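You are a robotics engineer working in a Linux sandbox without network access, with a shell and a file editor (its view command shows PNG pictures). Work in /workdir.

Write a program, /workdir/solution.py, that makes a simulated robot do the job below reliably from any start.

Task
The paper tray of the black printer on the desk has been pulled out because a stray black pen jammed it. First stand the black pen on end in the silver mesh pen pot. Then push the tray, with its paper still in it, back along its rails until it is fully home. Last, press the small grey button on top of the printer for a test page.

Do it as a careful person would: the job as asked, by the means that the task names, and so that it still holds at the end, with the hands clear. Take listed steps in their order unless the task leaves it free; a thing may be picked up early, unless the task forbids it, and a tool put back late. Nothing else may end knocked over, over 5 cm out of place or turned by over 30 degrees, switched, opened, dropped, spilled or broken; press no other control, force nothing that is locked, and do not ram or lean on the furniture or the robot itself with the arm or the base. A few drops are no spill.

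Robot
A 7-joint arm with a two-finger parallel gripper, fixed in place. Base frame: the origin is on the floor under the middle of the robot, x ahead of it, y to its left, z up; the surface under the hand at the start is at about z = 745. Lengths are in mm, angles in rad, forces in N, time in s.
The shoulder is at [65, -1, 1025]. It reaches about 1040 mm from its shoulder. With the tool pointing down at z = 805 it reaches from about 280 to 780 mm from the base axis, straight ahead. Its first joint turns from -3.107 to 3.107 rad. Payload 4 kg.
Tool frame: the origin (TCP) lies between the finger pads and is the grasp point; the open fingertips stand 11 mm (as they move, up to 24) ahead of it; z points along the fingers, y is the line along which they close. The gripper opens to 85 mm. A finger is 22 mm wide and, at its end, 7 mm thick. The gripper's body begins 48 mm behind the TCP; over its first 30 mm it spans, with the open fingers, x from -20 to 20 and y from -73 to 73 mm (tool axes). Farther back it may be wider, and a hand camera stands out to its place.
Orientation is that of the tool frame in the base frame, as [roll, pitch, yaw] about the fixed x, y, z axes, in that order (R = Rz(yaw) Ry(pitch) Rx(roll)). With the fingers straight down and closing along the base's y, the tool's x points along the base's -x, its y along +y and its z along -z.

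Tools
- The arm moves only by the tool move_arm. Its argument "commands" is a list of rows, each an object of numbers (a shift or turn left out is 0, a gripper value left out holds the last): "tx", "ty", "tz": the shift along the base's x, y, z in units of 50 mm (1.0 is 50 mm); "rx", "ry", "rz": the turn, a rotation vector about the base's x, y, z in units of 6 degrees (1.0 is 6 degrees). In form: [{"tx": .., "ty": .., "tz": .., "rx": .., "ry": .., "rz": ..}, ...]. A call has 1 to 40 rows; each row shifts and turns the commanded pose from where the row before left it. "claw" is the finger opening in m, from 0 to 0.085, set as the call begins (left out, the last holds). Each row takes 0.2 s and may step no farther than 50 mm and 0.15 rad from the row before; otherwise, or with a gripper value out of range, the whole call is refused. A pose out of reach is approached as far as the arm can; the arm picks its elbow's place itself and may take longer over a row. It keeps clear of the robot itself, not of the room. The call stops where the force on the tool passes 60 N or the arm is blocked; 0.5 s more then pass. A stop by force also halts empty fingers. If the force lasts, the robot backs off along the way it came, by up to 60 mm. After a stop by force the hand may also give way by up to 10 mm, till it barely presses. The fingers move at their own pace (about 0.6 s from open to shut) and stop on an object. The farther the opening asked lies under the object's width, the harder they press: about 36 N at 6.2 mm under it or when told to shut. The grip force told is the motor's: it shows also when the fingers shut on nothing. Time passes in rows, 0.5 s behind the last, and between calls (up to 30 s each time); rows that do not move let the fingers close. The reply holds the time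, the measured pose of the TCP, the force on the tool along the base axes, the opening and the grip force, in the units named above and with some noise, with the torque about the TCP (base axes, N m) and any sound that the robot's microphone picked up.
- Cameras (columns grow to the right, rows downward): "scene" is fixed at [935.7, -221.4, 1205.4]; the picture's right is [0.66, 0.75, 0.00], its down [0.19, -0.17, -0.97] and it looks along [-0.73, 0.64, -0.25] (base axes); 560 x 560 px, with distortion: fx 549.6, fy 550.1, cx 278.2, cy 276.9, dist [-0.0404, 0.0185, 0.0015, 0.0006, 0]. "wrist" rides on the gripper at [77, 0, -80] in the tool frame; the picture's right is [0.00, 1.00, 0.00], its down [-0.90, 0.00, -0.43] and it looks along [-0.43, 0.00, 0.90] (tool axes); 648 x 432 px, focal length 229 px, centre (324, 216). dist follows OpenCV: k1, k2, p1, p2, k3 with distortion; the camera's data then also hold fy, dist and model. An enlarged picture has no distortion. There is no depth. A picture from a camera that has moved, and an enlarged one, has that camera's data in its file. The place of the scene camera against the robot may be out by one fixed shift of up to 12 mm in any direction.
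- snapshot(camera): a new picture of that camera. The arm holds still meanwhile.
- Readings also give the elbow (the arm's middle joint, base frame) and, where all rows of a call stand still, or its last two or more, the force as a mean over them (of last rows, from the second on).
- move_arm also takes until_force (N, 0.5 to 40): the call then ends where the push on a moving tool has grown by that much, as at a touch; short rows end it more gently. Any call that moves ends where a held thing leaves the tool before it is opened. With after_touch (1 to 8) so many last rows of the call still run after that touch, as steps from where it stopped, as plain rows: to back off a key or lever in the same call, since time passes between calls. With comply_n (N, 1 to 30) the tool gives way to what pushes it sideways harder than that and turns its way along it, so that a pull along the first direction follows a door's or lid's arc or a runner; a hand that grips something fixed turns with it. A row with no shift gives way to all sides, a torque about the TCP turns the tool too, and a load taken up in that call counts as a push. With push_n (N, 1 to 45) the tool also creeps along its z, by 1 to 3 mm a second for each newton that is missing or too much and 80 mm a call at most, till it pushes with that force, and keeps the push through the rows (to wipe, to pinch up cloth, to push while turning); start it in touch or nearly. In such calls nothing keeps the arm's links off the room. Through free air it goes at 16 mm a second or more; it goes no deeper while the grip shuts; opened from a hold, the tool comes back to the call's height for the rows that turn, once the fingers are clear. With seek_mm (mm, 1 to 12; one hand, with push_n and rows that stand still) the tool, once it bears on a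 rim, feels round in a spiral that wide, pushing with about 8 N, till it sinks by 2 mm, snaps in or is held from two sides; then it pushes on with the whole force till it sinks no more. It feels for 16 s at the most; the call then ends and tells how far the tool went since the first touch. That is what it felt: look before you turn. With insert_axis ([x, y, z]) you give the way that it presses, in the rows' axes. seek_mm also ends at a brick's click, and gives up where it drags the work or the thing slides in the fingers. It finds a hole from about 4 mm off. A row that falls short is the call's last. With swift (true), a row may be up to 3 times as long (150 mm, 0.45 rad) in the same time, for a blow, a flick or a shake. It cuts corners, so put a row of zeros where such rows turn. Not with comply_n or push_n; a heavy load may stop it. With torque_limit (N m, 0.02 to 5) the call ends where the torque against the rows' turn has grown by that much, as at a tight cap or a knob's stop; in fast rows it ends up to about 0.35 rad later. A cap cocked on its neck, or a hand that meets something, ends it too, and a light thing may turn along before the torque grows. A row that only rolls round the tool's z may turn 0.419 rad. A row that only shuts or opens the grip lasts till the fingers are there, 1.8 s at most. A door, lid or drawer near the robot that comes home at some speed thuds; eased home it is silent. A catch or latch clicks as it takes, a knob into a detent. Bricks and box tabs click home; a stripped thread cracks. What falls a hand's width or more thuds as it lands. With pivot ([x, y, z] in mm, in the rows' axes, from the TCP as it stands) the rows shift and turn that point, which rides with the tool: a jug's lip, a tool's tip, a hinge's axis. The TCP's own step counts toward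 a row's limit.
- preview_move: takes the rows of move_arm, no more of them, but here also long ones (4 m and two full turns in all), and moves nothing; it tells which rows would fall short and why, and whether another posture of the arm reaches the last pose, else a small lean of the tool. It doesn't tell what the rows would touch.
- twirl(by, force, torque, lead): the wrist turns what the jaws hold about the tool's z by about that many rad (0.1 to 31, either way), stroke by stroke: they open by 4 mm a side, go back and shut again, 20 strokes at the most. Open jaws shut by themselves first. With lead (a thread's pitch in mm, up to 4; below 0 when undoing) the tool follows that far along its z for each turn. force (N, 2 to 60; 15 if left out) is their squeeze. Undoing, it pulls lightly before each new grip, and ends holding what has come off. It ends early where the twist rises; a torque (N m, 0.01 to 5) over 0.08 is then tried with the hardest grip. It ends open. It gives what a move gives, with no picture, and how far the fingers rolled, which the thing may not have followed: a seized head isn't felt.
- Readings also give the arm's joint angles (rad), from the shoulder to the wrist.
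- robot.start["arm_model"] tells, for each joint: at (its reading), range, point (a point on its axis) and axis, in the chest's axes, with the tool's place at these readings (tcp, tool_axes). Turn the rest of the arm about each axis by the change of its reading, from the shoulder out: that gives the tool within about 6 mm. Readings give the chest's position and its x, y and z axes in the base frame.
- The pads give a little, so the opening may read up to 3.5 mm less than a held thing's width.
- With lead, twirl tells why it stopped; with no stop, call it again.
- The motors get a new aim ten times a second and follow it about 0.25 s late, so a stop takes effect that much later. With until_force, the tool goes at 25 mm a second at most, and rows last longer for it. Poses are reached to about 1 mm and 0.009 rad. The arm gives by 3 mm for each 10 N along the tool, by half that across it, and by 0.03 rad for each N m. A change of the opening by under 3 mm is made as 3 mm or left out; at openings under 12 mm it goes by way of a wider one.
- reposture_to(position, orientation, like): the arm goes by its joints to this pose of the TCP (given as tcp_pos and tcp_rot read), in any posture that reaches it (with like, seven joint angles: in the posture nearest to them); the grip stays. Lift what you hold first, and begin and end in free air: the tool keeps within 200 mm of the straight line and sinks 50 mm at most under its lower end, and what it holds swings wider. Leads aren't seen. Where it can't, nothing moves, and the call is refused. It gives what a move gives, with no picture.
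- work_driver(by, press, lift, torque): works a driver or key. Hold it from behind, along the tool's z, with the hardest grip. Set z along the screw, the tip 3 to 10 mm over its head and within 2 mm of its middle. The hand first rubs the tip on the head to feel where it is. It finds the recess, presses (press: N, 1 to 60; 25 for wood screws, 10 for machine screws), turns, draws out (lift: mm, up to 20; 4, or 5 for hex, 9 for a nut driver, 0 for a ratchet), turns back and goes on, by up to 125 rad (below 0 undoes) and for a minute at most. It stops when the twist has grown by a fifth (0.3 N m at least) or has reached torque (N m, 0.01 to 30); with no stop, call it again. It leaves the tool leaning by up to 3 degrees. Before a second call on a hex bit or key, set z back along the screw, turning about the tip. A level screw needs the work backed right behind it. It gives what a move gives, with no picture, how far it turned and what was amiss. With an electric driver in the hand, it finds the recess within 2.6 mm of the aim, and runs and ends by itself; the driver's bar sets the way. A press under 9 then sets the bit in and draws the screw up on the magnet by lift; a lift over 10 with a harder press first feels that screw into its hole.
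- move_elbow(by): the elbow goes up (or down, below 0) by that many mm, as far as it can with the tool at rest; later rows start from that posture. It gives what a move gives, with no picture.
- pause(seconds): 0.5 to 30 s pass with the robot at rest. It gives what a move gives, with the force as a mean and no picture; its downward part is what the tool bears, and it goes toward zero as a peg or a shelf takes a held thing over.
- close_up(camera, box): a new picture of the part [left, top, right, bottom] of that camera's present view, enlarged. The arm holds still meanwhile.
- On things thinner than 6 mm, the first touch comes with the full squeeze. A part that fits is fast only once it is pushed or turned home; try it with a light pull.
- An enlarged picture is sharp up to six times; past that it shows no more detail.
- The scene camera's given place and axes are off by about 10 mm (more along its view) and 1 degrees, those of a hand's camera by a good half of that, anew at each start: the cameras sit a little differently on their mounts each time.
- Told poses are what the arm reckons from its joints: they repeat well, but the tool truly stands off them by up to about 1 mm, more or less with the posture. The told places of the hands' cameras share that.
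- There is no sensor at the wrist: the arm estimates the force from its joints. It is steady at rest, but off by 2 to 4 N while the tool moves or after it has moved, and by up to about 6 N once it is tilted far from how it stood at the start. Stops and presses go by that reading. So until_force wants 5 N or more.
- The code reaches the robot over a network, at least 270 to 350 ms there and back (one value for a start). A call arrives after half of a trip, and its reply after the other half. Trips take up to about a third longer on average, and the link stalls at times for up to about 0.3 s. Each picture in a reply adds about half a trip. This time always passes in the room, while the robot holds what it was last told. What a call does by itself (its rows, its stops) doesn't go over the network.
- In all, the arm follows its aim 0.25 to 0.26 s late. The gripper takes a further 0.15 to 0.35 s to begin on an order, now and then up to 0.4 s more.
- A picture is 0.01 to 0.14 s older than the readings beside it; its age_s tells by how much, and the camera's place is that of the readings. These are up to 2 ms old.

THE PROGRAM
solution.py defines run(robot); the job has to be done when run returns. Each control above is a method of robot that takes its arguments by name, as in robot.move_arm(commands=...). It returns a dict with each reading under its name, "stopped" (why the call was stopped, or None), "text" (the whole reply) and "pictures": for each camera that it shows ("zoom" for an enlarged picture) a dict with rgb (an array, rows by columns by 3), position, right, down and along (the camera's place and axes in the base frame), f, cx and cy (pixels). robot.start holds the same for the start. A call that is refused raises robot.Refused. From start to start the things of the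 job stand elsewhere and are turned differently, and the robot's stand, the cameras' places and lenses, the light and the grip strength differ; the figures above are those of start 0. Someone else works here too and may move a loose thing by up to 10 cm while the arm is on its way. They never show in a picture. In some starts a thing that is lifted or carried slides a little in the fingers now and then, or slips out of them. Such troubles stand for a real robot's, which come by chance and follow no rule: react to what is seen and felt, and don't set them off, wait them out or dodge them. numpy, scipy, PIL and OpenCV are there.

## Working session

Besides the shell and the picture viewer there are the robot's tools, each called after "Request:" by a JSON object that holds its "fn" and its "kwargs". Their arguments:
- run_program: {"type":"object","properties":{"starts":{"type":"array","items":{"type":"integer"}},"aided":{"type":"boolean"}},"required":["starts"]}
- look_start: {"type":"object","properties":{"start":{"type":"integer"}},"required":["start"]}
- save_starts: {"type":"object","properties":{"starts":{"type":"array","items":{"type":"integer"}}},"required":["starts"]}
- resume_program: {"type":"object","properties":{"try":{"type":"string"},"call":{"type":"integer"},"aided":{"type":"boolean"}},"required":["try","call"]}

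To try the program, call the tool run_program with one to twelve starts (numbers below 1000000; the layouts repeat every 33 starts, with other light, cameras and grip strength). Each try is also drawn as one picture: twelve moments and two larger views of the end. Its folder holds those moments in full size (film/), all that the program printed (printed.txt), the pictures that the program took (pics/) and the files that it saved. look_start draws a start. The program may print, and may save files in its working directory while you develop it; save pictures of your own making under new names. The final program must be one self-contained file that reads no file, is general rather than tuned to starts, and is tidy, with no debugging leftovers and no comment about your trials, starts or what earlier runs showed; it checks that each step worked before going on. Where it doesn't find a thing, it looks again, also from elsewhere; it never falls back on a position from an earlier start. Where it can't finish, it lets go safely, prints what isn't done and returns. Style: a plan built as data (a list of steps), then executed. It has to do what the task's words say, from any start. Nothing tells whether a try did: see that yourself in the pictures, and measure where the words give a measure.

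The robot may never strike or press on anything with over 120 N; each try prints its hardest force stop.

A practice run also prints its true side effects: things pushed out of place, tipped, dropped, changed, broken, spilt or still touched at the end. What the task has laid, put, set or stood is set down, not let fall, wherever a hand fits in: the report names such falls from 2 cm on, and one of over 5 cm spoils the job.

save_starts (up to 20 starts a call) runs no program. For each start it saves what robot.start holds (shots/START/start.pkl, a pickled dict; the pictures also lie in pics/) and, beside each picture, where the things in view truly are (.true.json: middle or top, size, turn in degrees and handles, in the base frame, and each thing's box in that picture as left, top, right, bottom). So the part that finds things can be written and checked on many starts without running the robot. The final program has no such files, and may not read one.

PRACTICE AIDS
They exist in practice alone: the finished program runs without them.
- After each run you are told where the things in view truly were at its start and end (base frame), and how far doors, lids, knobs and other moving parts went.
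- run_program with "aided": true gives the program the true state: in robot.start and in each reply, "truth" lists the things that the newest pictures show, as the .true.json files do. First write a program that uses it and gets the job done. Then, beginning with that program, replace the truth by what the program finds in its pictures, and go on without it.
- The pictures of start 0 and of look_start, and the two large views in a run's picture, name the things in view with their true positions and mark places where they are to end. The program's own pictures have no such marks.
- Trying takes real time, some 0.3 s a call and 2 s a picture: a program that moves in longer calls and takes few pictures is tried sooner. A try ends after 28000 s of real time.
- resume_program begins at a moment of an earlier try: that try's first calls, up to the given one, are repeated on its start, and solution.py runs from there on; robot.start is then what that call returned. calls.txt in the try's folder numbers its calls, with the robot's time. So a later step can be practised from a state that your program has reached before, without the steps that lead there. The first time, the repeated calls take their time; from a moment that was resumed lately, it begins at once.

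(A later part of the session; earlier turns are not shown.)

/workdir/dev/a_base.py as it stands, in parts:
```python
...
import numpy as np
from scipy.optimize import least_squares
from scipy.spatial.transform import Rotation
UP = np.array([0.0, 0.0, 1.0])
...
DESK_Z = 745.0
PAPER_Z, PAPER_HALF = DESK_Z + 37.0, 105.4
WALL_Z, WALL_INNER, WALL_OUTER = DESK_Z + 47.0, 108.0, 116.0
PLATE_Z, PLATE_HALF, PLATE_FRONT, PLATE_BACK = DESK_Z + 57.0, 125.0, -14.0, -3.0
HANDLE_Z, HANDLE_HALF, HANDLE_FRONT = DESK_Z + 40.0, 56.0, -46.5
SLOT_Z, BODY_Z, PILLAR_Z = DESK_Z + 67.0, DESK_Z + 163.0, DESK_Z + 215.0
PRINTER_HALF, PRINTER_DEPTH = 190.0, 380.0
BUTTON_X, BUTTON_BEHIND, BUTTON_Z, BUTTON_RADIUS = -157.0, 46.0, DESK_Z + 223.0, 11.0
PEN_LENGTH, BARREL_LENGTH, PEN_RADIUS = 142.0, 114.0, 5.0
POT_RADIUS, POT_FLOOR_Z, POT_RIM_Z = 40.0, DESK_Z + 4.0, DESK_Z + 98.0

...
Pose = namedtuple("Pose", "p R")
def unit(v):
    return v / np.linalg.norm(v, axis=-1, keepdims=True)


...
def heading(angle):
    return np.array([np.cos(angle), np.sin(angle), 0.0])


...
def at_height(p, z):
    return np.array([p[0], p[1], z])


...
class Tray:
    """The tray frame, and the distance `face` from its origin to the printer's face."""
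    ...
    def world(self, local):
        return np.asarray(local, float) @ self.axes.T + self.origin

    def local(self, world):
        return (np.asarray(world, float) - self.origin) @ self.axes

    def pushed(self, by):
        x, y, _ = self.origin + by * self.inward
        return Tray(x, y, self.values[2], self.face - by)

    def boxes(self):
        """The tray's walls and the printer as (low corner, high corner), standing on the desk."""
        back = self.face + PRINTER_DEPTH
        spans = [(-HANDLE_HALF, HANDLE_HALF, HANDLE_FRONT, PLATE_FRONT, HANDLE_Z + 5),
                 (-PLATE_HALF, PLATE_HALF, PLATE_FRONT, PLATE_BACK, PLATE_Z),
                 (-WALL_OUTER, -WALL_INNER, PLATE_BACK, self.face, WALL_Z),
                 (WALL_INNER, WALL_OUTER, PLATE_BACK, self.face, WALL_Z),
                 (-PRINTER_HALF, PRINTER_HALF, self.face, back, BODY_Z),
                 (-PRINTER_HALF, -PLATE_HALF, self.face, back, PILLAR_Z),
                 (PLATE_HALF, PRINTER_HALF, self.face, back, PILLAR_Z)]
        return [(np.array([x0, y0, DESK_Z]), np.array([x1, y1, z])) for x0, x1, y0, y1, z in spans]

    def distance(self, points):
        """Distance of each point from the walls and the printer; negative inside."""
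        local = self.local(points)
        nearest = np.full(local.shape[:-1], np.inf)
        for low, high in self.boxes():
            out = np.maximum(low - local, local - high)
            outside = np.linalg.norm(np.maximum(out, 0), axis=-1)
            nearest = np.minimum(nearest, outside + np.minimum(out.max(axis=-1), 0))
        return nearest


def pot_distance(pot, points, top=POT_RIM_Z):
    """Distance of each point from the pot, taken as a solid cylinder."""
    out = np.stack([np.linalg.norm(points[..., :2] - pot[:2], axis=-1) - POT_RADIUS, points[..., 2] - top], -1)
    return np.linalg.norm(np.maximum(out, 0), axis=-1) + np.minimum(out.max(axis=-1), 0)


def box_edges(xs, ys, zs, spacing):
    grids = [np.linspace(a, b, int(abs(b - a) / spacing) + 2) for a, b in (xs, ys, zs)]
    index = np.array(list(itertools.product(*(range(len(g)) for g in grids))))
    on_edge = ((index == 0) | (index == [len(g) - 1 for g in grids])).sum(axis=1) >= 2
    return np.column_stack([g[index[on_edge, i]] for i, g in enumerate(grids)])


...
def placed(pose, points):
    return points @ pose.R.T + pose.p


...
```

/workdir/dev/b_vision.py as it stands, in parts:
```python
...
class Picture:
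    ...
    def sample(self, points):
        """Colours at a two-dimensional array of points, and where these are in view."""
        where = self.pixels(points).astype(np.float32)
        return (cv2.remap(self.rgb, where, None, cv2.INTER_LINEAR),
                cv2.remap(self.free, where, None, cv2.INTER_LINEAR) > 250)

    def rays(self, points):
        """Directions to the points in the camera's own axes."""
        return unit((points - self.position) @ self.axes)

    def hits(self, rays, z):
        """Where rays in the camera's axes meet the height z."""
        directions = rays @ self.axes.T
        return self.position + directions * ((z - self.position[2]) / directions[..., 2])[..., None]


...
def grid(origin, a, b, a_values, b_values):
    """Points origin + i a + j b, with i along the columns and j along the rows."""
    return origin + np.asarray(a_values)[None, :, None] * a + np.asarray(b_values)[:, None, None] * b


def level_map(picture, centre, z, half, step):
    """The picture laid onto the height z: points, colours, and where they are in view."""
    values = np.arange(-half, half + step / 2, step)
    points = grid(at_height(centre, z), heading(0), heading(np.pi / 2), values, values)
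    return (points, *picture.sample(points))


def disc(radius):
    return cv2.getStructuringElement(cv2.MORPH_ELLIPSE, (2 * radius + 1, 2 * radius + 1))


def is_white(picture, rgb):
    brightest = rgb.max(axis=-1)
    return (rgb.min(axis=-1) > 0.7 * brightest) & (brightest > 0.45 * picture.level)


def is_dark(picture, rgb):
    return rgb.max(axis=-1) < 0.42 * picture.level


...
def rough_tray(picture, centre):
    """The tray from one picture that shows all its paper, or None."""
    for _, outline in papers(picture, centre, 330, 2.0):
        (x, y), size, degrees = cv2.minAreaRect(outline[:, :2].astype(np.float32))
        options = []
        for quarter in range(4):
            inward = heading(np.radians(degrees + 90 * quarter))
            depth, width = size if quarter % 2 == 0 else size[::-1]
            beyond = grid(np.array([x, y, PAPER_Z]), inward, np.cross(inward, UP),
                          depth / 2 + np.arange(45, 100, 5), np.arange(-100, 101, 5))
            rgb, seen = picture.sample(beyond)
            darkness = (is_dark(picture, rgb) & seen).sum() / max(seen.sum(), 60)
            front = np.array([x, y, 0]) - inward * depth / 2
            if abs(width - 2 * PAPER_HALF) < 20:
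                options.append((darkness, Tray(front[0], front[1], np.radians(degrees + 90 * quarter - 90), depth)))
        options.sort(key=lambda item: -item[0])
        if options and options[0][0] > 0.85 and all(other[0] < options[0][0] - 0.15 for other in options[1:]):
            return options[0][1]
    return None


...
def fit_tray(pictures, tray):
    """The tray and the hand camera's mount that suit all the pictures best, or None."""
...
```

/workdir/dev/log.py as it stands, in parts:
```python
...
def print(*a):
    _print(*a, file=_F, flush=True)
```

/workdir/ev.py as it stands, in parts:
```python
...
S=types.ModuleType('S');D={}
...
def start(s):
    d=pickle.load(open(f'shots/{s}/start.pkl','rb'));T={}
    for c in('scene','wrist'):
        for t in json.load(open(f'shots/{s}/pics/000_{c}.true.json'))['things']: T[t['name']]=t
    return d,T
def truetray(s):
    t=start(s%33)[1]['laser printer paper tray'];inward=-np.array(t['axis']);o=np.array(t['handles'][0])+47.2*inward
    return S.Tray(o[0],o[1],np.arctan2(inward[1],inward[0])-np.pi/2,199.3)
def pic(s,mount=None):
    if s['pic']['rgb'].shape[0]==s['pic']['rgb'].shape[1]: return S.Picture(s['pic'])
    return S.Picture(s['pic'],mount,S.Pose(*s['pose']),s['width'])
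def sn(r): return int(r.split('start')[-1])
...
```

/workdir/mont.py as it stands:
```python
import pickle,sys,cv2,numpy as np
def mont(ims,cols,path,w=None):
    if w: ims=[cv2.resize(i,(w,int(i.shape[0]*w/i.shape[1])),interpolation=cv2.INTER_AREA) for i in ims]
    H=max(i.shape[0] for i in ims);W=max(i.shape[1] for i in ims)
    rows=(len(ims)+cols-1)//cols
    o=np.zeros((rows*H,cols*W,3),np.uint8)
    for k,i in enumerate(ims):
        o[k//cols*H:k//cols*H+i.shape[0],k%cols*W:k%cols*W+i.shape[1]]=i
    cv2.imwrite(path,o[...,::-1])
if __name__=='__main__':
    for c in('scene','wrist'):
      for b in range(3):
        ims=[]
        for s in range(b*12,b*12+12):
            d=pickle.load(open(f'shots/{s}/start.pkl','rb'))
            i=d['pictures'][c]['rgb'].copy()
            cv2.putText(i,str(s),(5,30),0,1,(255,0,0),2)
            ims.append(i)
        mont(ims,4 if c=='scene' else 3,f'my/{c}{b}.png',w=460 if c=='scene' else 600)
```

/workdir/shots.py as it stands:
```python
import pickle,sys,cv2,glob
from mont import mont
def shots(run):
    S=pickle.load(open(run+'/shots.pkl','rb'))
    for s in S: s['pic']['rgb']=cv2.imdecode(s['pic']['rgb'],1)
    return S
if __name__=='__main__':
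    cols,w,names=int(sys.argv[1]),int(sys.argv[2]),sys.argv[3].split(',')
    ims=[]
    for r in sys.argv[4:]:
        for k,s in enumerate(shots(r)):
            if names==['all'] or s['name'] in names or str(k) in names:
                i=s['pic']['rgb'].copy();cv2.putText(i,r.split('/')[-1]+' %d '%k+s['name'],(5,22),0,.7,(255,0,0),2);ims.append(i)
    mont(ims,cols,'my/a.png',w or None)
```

View /workdir/my/a.png

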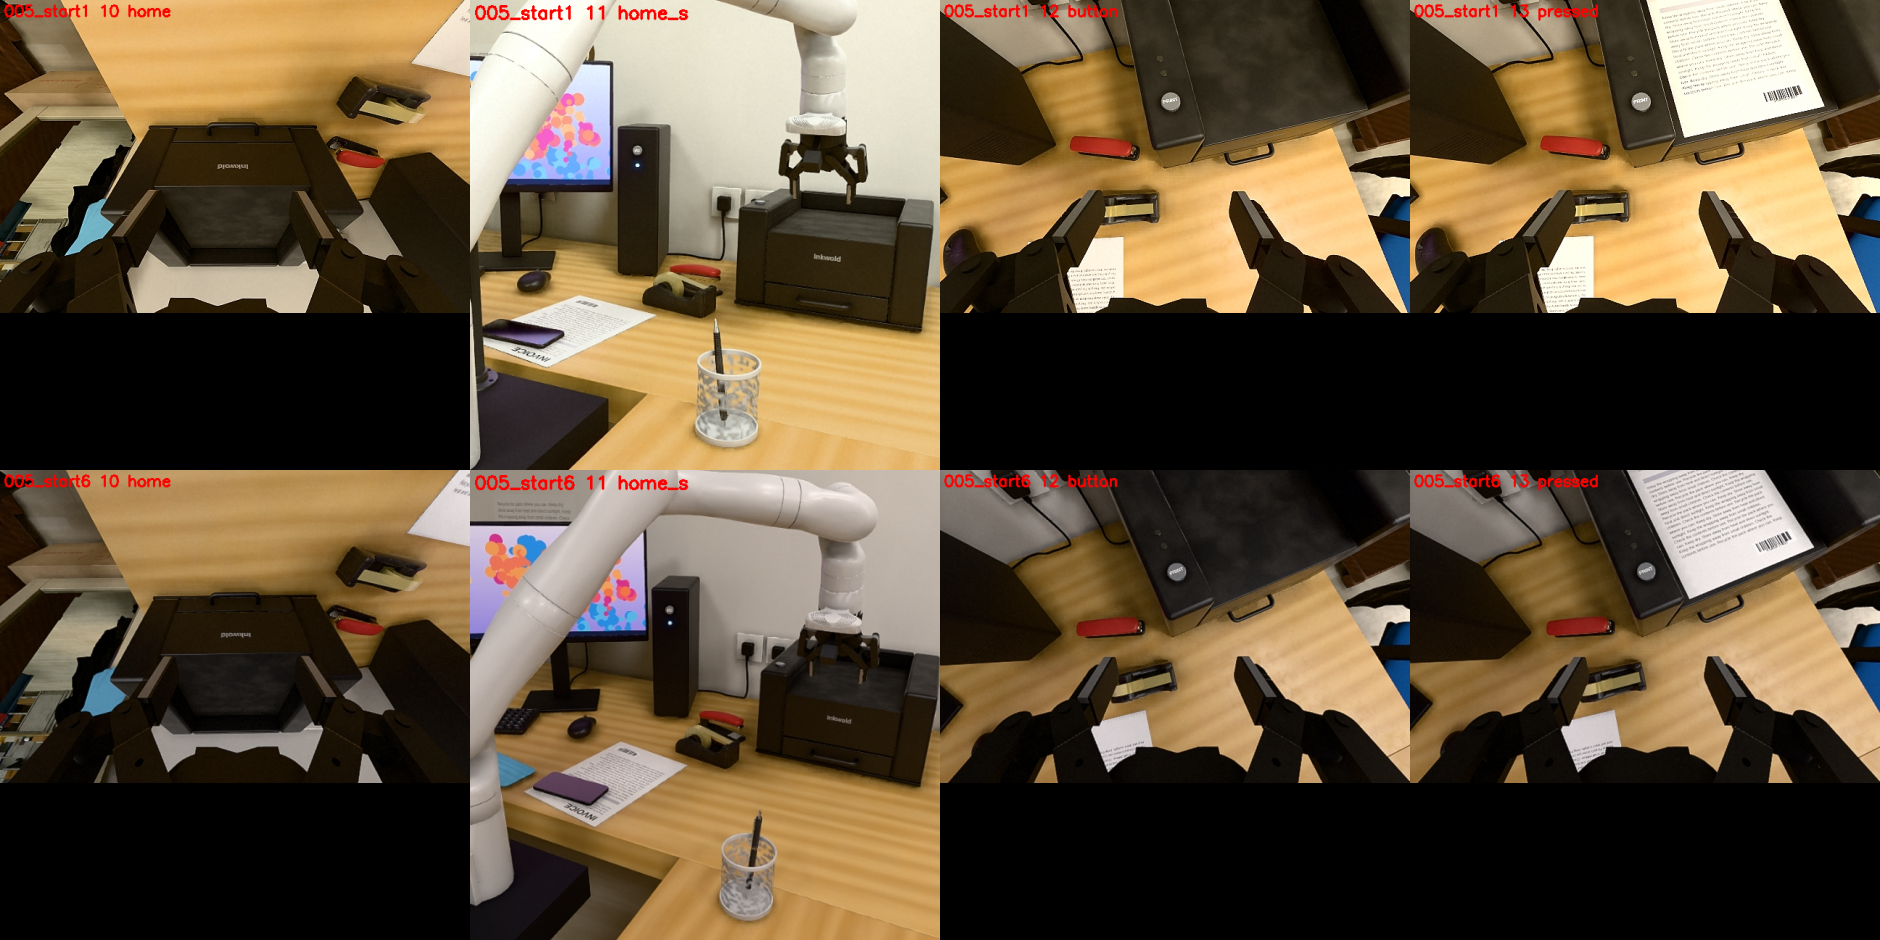

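```bash
cd /workdir; python3 - <<'E'
s=open('dev/b_vision.py').read()
s=s.replace('''            if abs(width - 2 * PAPER_HALF) < 20:
                options.append((darkness, Tray(front[0], front[1], np.radians(degrees + 90 * quarter - 90), depth)))
''','''            lintel = picture.hits(picture.rays(at_height(front + inward * depth, PAPER_Z)), SLOT_Z)
            if abs(width - 2 * PAPER_HALF) < 20:
                yaw = np.radians(degrees + 90 * quarter - 90)
                options.append((darkness, Tray(front[0], front[1], yaw, (lintel - front) @ inward)))
''')
open('dev/b_vision.py','w').write(s)
E
python3 e3.py
```

```text
wall 87 pos, height above paper [112.54   8.78] 0.4163890914508954
platefront 33 pos, height above paper [20.13 24.45] 0.2856237185419346
```

View /workdir/my/a.png

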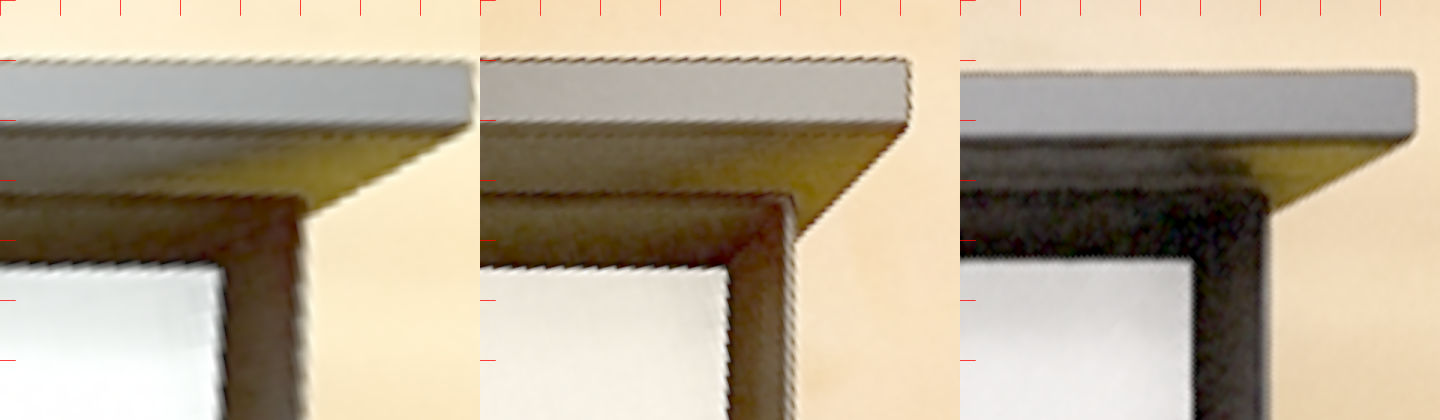

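```bash
cd /workdir; python3 - <<'E'
s=open('dev/a_base.py').read()
s=s.replace("DESK_Z + 47.0, 108.0, 116.0","DESK_Z + 47.5, 108.0, 113.0")
s=s.replace("DESK_Z + 57.0, 125.0, -14.0, -3.0","DESK_Z + 62.0, 126.0, -20.5, -5.0")
s=s.replace("DESK_Z + 40.0, 56.0, -46.5","DESK_Z + 40.0, 56.0, -51.0")
s=s.replace("-157.0, 46.0, DESK_Z + 223.0, 11.0","-157.0, 49.5, DESK_Z + 223.0, 11.0")
s=s.replace("DESK_Z + 4.0, DESK_Z + 98.0","DESK_Z + 3.5, DESK_Z + 98.0")
a=s.index("    def boxes(self):");b=s.index("    def distance(self, points):")
s=s[:a]+'''    def boxes(self):
        """The tray and the printer as (low corner, high corner) in the tray frame."""
        face, back = self.face, self.face + PRINTER_DEPTH
        spans = [(-HANDLE_HALF, HANDLE_HALF, HANDLE_FRONT, PLATE_FRONT, HANDLE_Z - 5, HANDLE_Z + 5),
                 (-PLATE_HALF, PLATE_HALF, PLATE_FRONT, PLATE_BACK, DESK_Z, PLATE_Z),
                 (-WALL_OUTER, WALL_OUTER, PLATE_BACK, back, DESK_Z, PAPER_Z - 5),
                 (-WALL_OUTER, -WALL_INNER, PLATE_BACK, back, DESK_Z, WALL_Z),
                 (WALL_INNER, WALL_OUTER, PLATE_BACK, back, DESK_Z, WALL_Z),
                 (-PLATE_HALF, PLATE_HALF, face, back, SLOT_Z, BODY_Z),
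                 (-PRINTER_HALF, -PLATE_HALF, face, back, DESK_Z, PILLAR_Z),
                 (PLATE_HALF, PRINTER_HALF, face, back, DESK_Z, PILLAR_Z)]
        return [(np.array(span[0::2]), np.array(span[1::2])) for span in spans]

    def hides(self, eye, points, margin):
        """Whether the tray or the printer stands between the eye and each point."""
        eye = self.local(eye)
        sight = self.local(points) - eye + 1e-9
        hidden = np.zeros(points.shape[:-1], bool)
        for low, high in self.boxes():
            a, b = (low - margin - eye) / sight, (high + margin - eye) / sight
            enter, leave = np.minimum(a, b).max(axis=-1), np.maximum(a, b).min(axis=-1)
            hidden |= (enter < leave) & (enter < 1) & (leave > 0)
        return hidden

'''+s[b:]
a=s.index("def pot_distance");b=s.index("def box_edges")
s=s[:a]+'''def pot_distance(pot, points):
    """Distance of each point from the pot's wall."""
    radial = np.abs(np.linalg.norm(points[..., :2] - pot[:2], axis=-1) - (POT_RADIUS - 2)) - 2
    return np.hypot(np.maximum(radial, 0), np.maximum(points[..., 2] - POT_RIM_Z, 0))


'''+s[b:]
open('dev/a_base.py','w').write(s)
E
cat > dev/c_vision.py <<'E'

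Pen = namedtuple("Pen", "centre axis floor")


def darkness_map(rgb, usable, step):
    """From 0 to 1: how much darker than its surroundings each point of a narrow thing is."""
    value = rgb.max(axis=-1)
    value = np.where(usable, value, np.percentile(value[usable], 70)).astype(np.float32)
    ground = cv2.morphologyEx(cv2.blur(value, (3, 3)), cv2.MORPH_CLOSE, disc(int(13 / step)))
    return (np.clip((0.75 - value / np.maximum(ground, 1)) / 0.4, 0, 1) * usable).astype(np.float32)


def fit_barrel(spots, dark, part):
    """Middle and direction of the bar that best covers the dark spots of one part."""
    middle = spots[part].mean(axis=0)
    axis = np.linalg.svd(spots[part] - middle, full_matrices=False)[2][0]
    near = np.abs((spots - middle) @ [-axis[1], axis[0]]) < 22
    near &= np.abs((spots - middle) @ axis) < BARREL_LENGTH
    spots, gain = spots[near], dark[near] - 0.5

    def place(values):
        angle = np.arctan2(axis[1], axis[0]) + values[2] / 60
        return middle + values[0] * axis + values[1] * np.array([-axis[1], axis[0]]), heading(angle)[:2]

    def loss(values):
        centre, along = place(values)
        length, width = np.abs((spots - centre) @ along), np.abs((spots - centre) @ [-along[1], along[0]])
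        cover = np.clip((BARREL_LENGTH / 2 - length) / 3 + 0.5, 0, 1) * np.clip((PEN_RADIUS - width) / 2 + 0.5, 0, 1)
        return -cover @ gain + 0.002 * values[0] ** 2

    first = min(([slide, side, 0.0] for slide in range(-40, 41, 5) for side in (-3, 0, 3)), key=loss)
    simplex = first + np.vstack([np.zeros(3), np.diag([4.0, 1.5, 1.5])])
    return place(minimize(loss, first, method="Nelder-Mead", options={"initial_simplex": simplex, "xatol": 0.05}).x)


def lying_pen(picture, tray, floor, centre, half):
    """The pen lying on the paper or on the desk (by the floor's height) near centre, or None."""
    on_paper = floor == PAPER_Z
    step = 1.0 if half < 200 else 1.5
    points, rgb, usable = level_map(picture, centre, floor + PEN_RADIUS, half, step)
    usable &= ~tray.hides(picture.position, points, 1.0 if on_paper else 3.5)
    under = tray.local(picture.hits(picture.rays(points), floor))
    if on_paper:
        usable &= (np.abs(under[..., 0]) < PAPER_HALF - 1.5) & (under[..., 1] > 1.5)
    else:
        usable &= under[..., 1] < tray.face + 20
    if usable.sum() < 2000:
        return None
    raw = darkness_map(rgb, usable, step)
    dark = cv2.morphologyEx(raw, cv2.MORPH_CLOSE, disc(int(2 / step)))
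    solid = cv2.morphologyEx((dark > 0.5).astype(np.uint8), cv2.MORPH_OPEN, disc(1))
    count, labels, stats, _ = cv2.connectedComponentsWithStats(cv2.dilate(solid, disc(int(3 / step))))
    spots, best = points[usable][:, :2], None
    for label in range(1, count):
        part = ((labels == label) & (solid > 0))[usable]
        if not 180 < part.sum() * step ** 2 < 2400 or np.hypot(*stats[label, 2:4]) * step > 190:
            continue
        middle, axis = fit_barrel(spots, dark[usable], part)
        length, width = np.abs((spots - middle) @ axis), np.abs((spots - middle) @ [-axis[1], axis[0]])
        inside = (length < BARREL_LENGTH / 2 - 2) & (width < PEN_RADIUS - 1)
        beside = (length < BARREL_LENGTH / 2) & (width > PEN_RADIUS + 3) & (width < PEN_RADIUS + 9)
        if not inside.any() or not beside.any():
            continue
        shown = inside.sum() * step ** 2 / ((BARREL_LENGTH - 4) * (2 * PEN_RADIUS - 2))
        fill = raw[usable][inside].mean()
        flanks = np.mean(rgb.max(axis=-1)[usable][beside] > 1.6 * np.median(rgb.max(axis=-1)[usable][inside]))
        DBG(pen=(round(shown, 2), round(float(fill), 2), round(flanks, 2)))
        if shown > (0.25 if on_paper else 0.55) and fill > 0.68 and flanks > 0.8:
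            if best is None or shown * fill > best[0]:
                best = shown * fill, Pen(at_height(middle, floor + PEN_RADIUS), at_height(axis, 0), floor)
    return best and best[1]


def greyness(picture, rgb):
    """The share of blue, which is low on wood and on dark things and high on silver and white."""
    return (rgb[..., 2] / (rgb[..., 0] + 0.15 * picture.level)).astype(np.float32)


def ring_mean(values, seen, inner, outer, step):
    """Around each map point: the mean of the values seen in a ring, and the share of it that is seen."""
    reach = np.arange(-int(outer / step) - 1, int(outer / step) + 2) * step
    radius = np.hypot(*np.meshgrid(reach, reach))
    ring = ((radius >= inner) & (radius <= outer)).astype(np.float32)
    share = cv2.filter2D(seen.astype(np.float32), -1, ring / ring.sum(), borderType=cv2.BORDER_CONSTANT)
    total = cv2.filter2D(values * seen, -1, ring / ring.sum(), borderType=cv2.BORDER_CONSTANT)
    return total / np.maximum(share, 0.05), share


def pot_in(picture, centre, half):
    """The middle of the pot near centre, from its silver rim and floor, or None."""
    step = 1.0 if half < 200 else 2.0
    points, rgb, seen = level_map(picture, centre, POT_RIM_Z - 2, half + 50, step)
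    grey = greyness(picture, rgb)
    seen &= ~is_dark(picture, rgb)
    rim, share = ring_mean(grey, seen, POT_RADIUS - 3, POT_RADIUS - 0.5, step)
    around, _ = ring_mean(grey, seen, POT_RADIUS + 4, POT_RADIUS + 9, step)
    score = np.where(share > 0.45, (rim - around) * np.sqrt(share), 0)
    for _ in range(5):
        row, column = np.unravel_index(np.argmax(score), score.shape)
        if score[row, column] < 0.04:
            break
        pot = at_height(points[row, column], DESK_Z)
        if has_rim(picture, pot):
            return pot
        cv2.circle(score, (int(column), int(row)), int(15 / step), 0, -1)
    return None


def circle(centre, z, radii):
    angles = np.linspace(0, 2 * np.pi, 48, endpoint=False)
    spokes = np.column_stack([np.cos(angles), np.sin(angles), 0 * angles])
    return at_height(centre, z) + np.asarray(radii, float)[:, None, None] * spokes


def has_rim(picture, pot):
    """Whether a silver rim runs all round there, with plain desk beside most of it."""
    rgb, seen = picture.sample(circle(pot, POT_RIM_Z - 2, POT_RADIUS + np.array([-3.5, -2, -0.5, 6])))
    grey, seen = greyness(picture, rgb), (seen & ~is_dark(picture, rgb)).all(axis=0)
    if seen.mean() < 0.4:
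        return False
    rim, beside = grey[:3].max(axis=0)[seen], grey[3][seen]
    desk = np.percentile(beside, 25)
    DBG(rim=np.round([seen.mean(), np.mean(rim > desk + 0.1), np.mean(rim > beside + 0.08)], 2))
    return np.mean(rim > desk + 0.1) > 0.88 and np.mean(rim > beside + 0.08) > 0.45


def is_over_pot_floor(picture, foot):
    """Whether the pot's silver floor lies round the point, with the desk beyond it."""
    rgb, seen = picture.sample(circle(foot, POT_FLOOR_Z, [8, 12, 16, 60, 70, 80]))
    grey, seen = greyness(picture, rgb), seen & ~is_dark(picture, rgb)
    if seen[:3].sum() < 30 or seen[3:].sum() < 20:
        return False
    desk = np.percentile(grey[3:][seen[3:]], 20)
    DBG(floor=np.mean(grey[:3][seen[:3]] > desk + 0.12))
    return np.mean(grey[:3][seen[:3]] > desk + 0.12) > 0.85


def pen_stands(picture, pot):
    """Whether a dark line leans from the pot's floor over its rim."""
    feet = np.vstack([circle(pot, POT_FLOOR_Z, [8, 16, 24, 31])[:, ::3].reshape(-1, 3), at_height(pot, POT_FLOOR_Z)])
    rests = circle(pot, POT_RIM_Z, [0, 15, 26, 31, 34]).reshape(-1, 3)
    along = unit(rests[None] - feet[:, None])[:, :, None]
    lines = (feet[:, None, None] + along * np.linspace(40, 122, 20)[:, None]).reshape(-1, 20, 3)
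    rgb, seen = picture.sample(lines)
    around, _ = picture.sample(circle(pot, POT_RIM_Z, [45, 55]))
    dark = seen & (rgb.max(axis=-1) < 0.55 * np.median(around.max(axis=-1)))
    DBG(stands=dark.mean(axis=1).max())
    return dark.mean(axis=1).max() > 0.7


def barrel_end(picture, foot, along):
    """How far the held pen's barrel ends beyond the point foot (tool frame, along the pen), or None."""
    places, sides = np.arange(-95.0, 45), np.arange(-22, 22.1, 0.5)
    rgb, seen = picture.sample(placed(picture.hand, grid(foot, np.eye(3)[1], along, sides, places)))
    value = rgb.max(axis=-1)
    flank = np.median(value[:, np.abs(sides) > 12], axis=1)
    clear = seen.all(axis=1) & (flank > 0.35 * picture.level)
    dark = cv2.morphologyEx((value < 0.5 * flank[:, None]).astype(np.uint8), cv2.MORPH_CLOSE, disc(4))
    width = dark[:, np.abs(sides) < 12].sum(axis=1) * 0.5
    barrel = clear & (width > 6.5) & (width < 15)
    bare = clear & (width < 6.5)
    gain = np.cumsum(barrel.astype(float) - bare)
    end = int(np.argmax(gain))
    DBG(width=np.median(width[barrel]) if barrel.any() else 0)
    return places[end] if gain[end] > 12 and bare[end + 1:end + 9].sum() > 5 else None


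def button_in(picture, expected):
    """The middle of the round grey button near its expected place, or None."""
    points, rgb, seen = level_map(picture, expected, BUTTON_Z, 45, 0.5)
    value = rgb.mean(axis=-1)
    value = np.minimum(value, np.percentile(value, 96.5))
    inside, share = ring_mean(value, seen, 0, BUTTON_RADIUS, 0.5)
    around, _ = ring_mean(value, seen, BUTTON_RADIUS + 1, BUTTON_RADIUS + 6, 0.5)
    near = np.linalg.norm(points - expected, axis=-1) < 18
    contrast = np.where(near & (share > 0.95), inside - around, 0)
    best = np.unravel_index(np.argmax(contrast), contrast.shape)
    DBG(button=contrast[best] / inside[best])
    return points[best] if contrast[best] > 0.3 * inside[best] > 0 else None


def tray_lamp_lit(picture, tray, button):
    """Whether the orange lamp behind the button, which tells of an open tray, is lit."""
    rgb, _ = picture.sample(grid(at_height(button, PILLAR_Z), tray.right, tray.inward,
                                 np.arange(-12, 13), np.arange(22, 80)))
    DBG(lamp=np.mean(rgb[..., 0] > 215))
    return np.mean(rgb[..., 0] > 215) > 0.012


def page_printed(picture, tray):
    """Whether a white page lies in the printer's output bin."""
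    rgb, seen = picture.sample(tray.world(grid(BODY_Z * UP, np.eye(3)[0], np.eye(3)[1],
                                               np.arange(-70, 71, 2), tray.face + np.arange(30, 160, 2))))
    return seen.sum() > 500 and np.mean(is_white(picture, rgb)[seen]) > 0.4

E
sed -i 's/^from scipy.optimize import least_squares/from scipy.optimize import least_squares, minimize/' dev/a_base.py
cat > e4.py <<'E'
from ev import *
tr=lambda s,n:next((t for t in s['truth'] if t['name']==n),None)
f=lambda v:'None' if v is None else ','.join('%.1f'%x for x in np.ravel(v))
for r in sorted(glob.glob('runs/00[45]_*')):
    sh=shots(r);tt=truetray(sn(r));P=[pic(s) for s in sh[:3]]
    t,m=S.fit_tray(P,S.rough_tray(P[0],tt.world([0,100,0])))
    o=[r[-6:],'tray',f(tt.local(t.origin)[:2]),f((np.degrees(t.values[2]-tt.values[2])+180)%360-180),f(t.face)];N={s['name']:s for s in sh}
    T=start(sn(r))[1];pot=np.array(T['pen pot']['centre']);btn=np.array(T['laser printer print button']['handles'][0])
    for n in('tray1','hover'):
        s=N[n];pen=S.lying_pen(pic(s,m),t,782.,t.world([0,110,0]),170);q=tr(s,'pen');a=S.heading(np.radians(q['yaw']))
        e=pen.centre-q['centre'] if pen else None
        o+=[n,pen and f([e@a,e@np.cross(a,S.UP),np.degrees(np.arcsin(np.cross(a,pen.axis*np.sign(pen.axis@a))[2]))]),f(D['pen'][1])]
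    o+=['fp',[n for n in('tray0','tray1','tray2','carry','stood') if S.lying_pen(pic(N[n],m),t,745.,t.world([0,-100,0]),450)]]
    o+=['\n   pot']
    for n,h in(('tray0',700),('carry',130),('overpot',130),('stood',130)):
        p=S.pot_in(pic(N[n],m),pot if h<200 else np.zeros(3),h);o+=[f(None if p is None else (p-pot)[:2])+'('+f(D.get('rim'))+')']
    p=pic(N['inpot'],m);o+=['floor',S.is_over_pot_floor(p,pot),S.is_over_pot_floor(p,pot+[50,0,0]),S.is_over_pot_floor(p,pot+[0,50,0]),'stands',S.pen_stands(pic(N['stood'],m),pot),f(D['stands'])]
    o+=['\n   held']
    for n in('held','carry','overpot'):
        s=N[n];q=tr(s,'pen');h=S.Pose(*s['pose']);c=(q['centre']-h.p)@h.R;al=S.Pose(*N['hover']['pose']).R[2]*-1;al=np.array([al[2],0,-al[0]]);al=S.unit(al)
        if s['width']>5:o+=[f(S.barrel_end(pic(s,m),c+71*al,al)),'w'+f(D['width'])]
    if 'button' in N:
        h=t.pushed(220);p=pic(N['button'],m);b=S.button_in(p,t.world([-157,t.face+49.5,968]))
        o+=['btn',f(None if b is None else (b-btn)[:2]),f(D['button']),S.tray_lamp_lit(p,t,btn),S.page_printed(p,t),S.page_printed(pic(N['pressed'],m),t)]
    print(*o)
E
python3 e4.py
```

```text
start0 tray -0.4,0.2 0.0 199.7 tray1 -5.2,-1.9,0.5 0.9 hover -4.6,-1.2,0.7 0.6 fp ['tray0', 'tray1', 'tray2'] 
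   pot 284.0,-4.0(1.0,1.0,0.5) 1.0,-2.0(1.0,1.0,1.0) -1.0,3.0(0.7,1.0,1.0) 0.0,0.0(1.0,1.0,1.0) floor True False True stands True 1.0 
   held -17.0 w9.0 -17.0 w9.0 -19.0 w9.0
start1 tray -0.9,-0.5 -0.5 199.7 tray1 -4.2,-1.3,-0.3 0.9 hover -4.9,-0.8,-0.1 0.8 fp ['tray0', 'tray1', 'tray2'] 
   pot 290.0,-16.0(1.0,1.0,0.5) 0.0,-3.0(1.0,1.0,0.9) -2.0,0.0(0.6,1.0,1.0) 0.0,-1.0(1.0,1.0,1.0) floor True False True stands True 1.0 
   held -8.0 w9.5 -8.0 w10.0 -9.0 w10.0 btn 0.4,-0.2 0.8 False False True
start2 tray 0.2,0.1 -0.2 199.8 tray1 -4.8,-1.7,0.0 1.0 hover -4.4,-1.2,0.1 1.0 fp ['tray1', 'tray2'] 
   pot None(0.6,0.8,0.4) None(0.8,0.0,0.0) None(1.0,0.6,0.3) 0.0,0.0(0.9,1.0,1.0) floor True False False stands True 1.0 
   held -9.0 w9.5 None w9.5 -4.0 w10.0 btn 0.6,-0.4 0.8 False False True
start3 tray -0.4,0.4 -0.1 199.7 tray1 -6.3,-0.9,0.3 1.0 hover -4.8,-0.8,-0.0 1.0 fp ['tray0', 'tray1', 'tray2', 'carry'] 
   pot None(0.8,1.0,0.4) None(0.7,0.1,0.0) None(1.0,0.5,0.2) 0.0,0.0(1.0,1.0,1.0) floor True False False stands False 0.2 
   held btn 0.4,-0.0 0.8 False False True
start4 tray -2.6,-0.2 -0.7 199.7 tray1 -6.5,-0.7,-0.7 0.9 hover -4.7,-0.5,-0.4 0.8 fp ['tray0', 'tray1', 'tray2'] 
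   pot 240.0,154.0(0.5,1.0,0.6) -1.0,1.0(1.0,1.0,0.8) -5.0,1.0(0.8,1.0,1.0) -2.0,0.0(1.0,1.0,1.0) floor True False True stands True 1.0 
   held -16.0 w10.0 -19.0 w8.5 -21.0 w8.5 btn -0.7,-1.0 0.8 False False True
start5 tray 1.1,0.4 -0.2 199.5 tray1 -2.0,-0.0,-0.2 1.0 hover 8.4,-0.2,0.7 1.0 fp ['tray0', 'tray1', 'tray2', 'stood'] 
   pot 2.0,-278.0(1.0,1.0,0.6) None(1.0,1.0,0.6) None(1.0,0.6,0.4) -1.0,-2.0(1.0,1.0,1.0) floor True False False stands False 0.1 
   held btn 1.1,-0.9 0.8 False False True
start6 tray 1.7,-0.5 0.3 199.5 tray1 -2.9,-0.7,0.7 0.9 hover -2.2,-1.3,0.7 0.9 fp ['tray0', 'tray1', 'tray2', 'stood'] 
   pot None(0.5,1.0,0.4) None(0.4,0.4,0.4) 4.0,-2.0(0.5,1.0,1.0) 0.0,-2.0(1.0,1.0,1.0) floor True True False stands True 1.0 
   held -15.0 w9.0 None w9.5 None w9.0 btn 0.5,-1.6 0.8 False False True
start7 tray 0.1,1.1 -0.2 199.4 tray1 -4.3,-2.9,-0.3 0.9 hover -3.9,-3.6,-0.4 0.9 fp ['tray0', 'tray1'] 
   pot 150.0,278.0(0.7,1.0,0.5) 1.0,-1.0(1.0,1.0,0.9) 4.0,-1.0(0.8,1.0,1.0) 2.0,-1.0(1.0,1.0,1.0) floor True True False stands True 1.0 
   held -17.0 w9.5 -17.0 w9.0 -20.0 w9.0 btn 0.8,0.5 0.8 False False True
start8 tray 1.8,0.1 0.2 199.4 tray1 -2.7,-0.2,0.5 1.0 hover -2.2,-0.2,0.6 0.9 fp ['tray0', 'tray1', 'stood'] 
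   pot None(0.4,0.0,0.0) None(0.4,0.0,0.0) None(0.6,0.4,0.1) 0.0,-2.0(0.9,1.0,1.0) floor True False False stands True 1.0 
   held None w9.5 -14.0 w9.0 -17.0 w9.5 btn 0.7,-1.5 0.8 False False Truesrc:556: RuntimeWarning: invalid value encountered in sqrt
```

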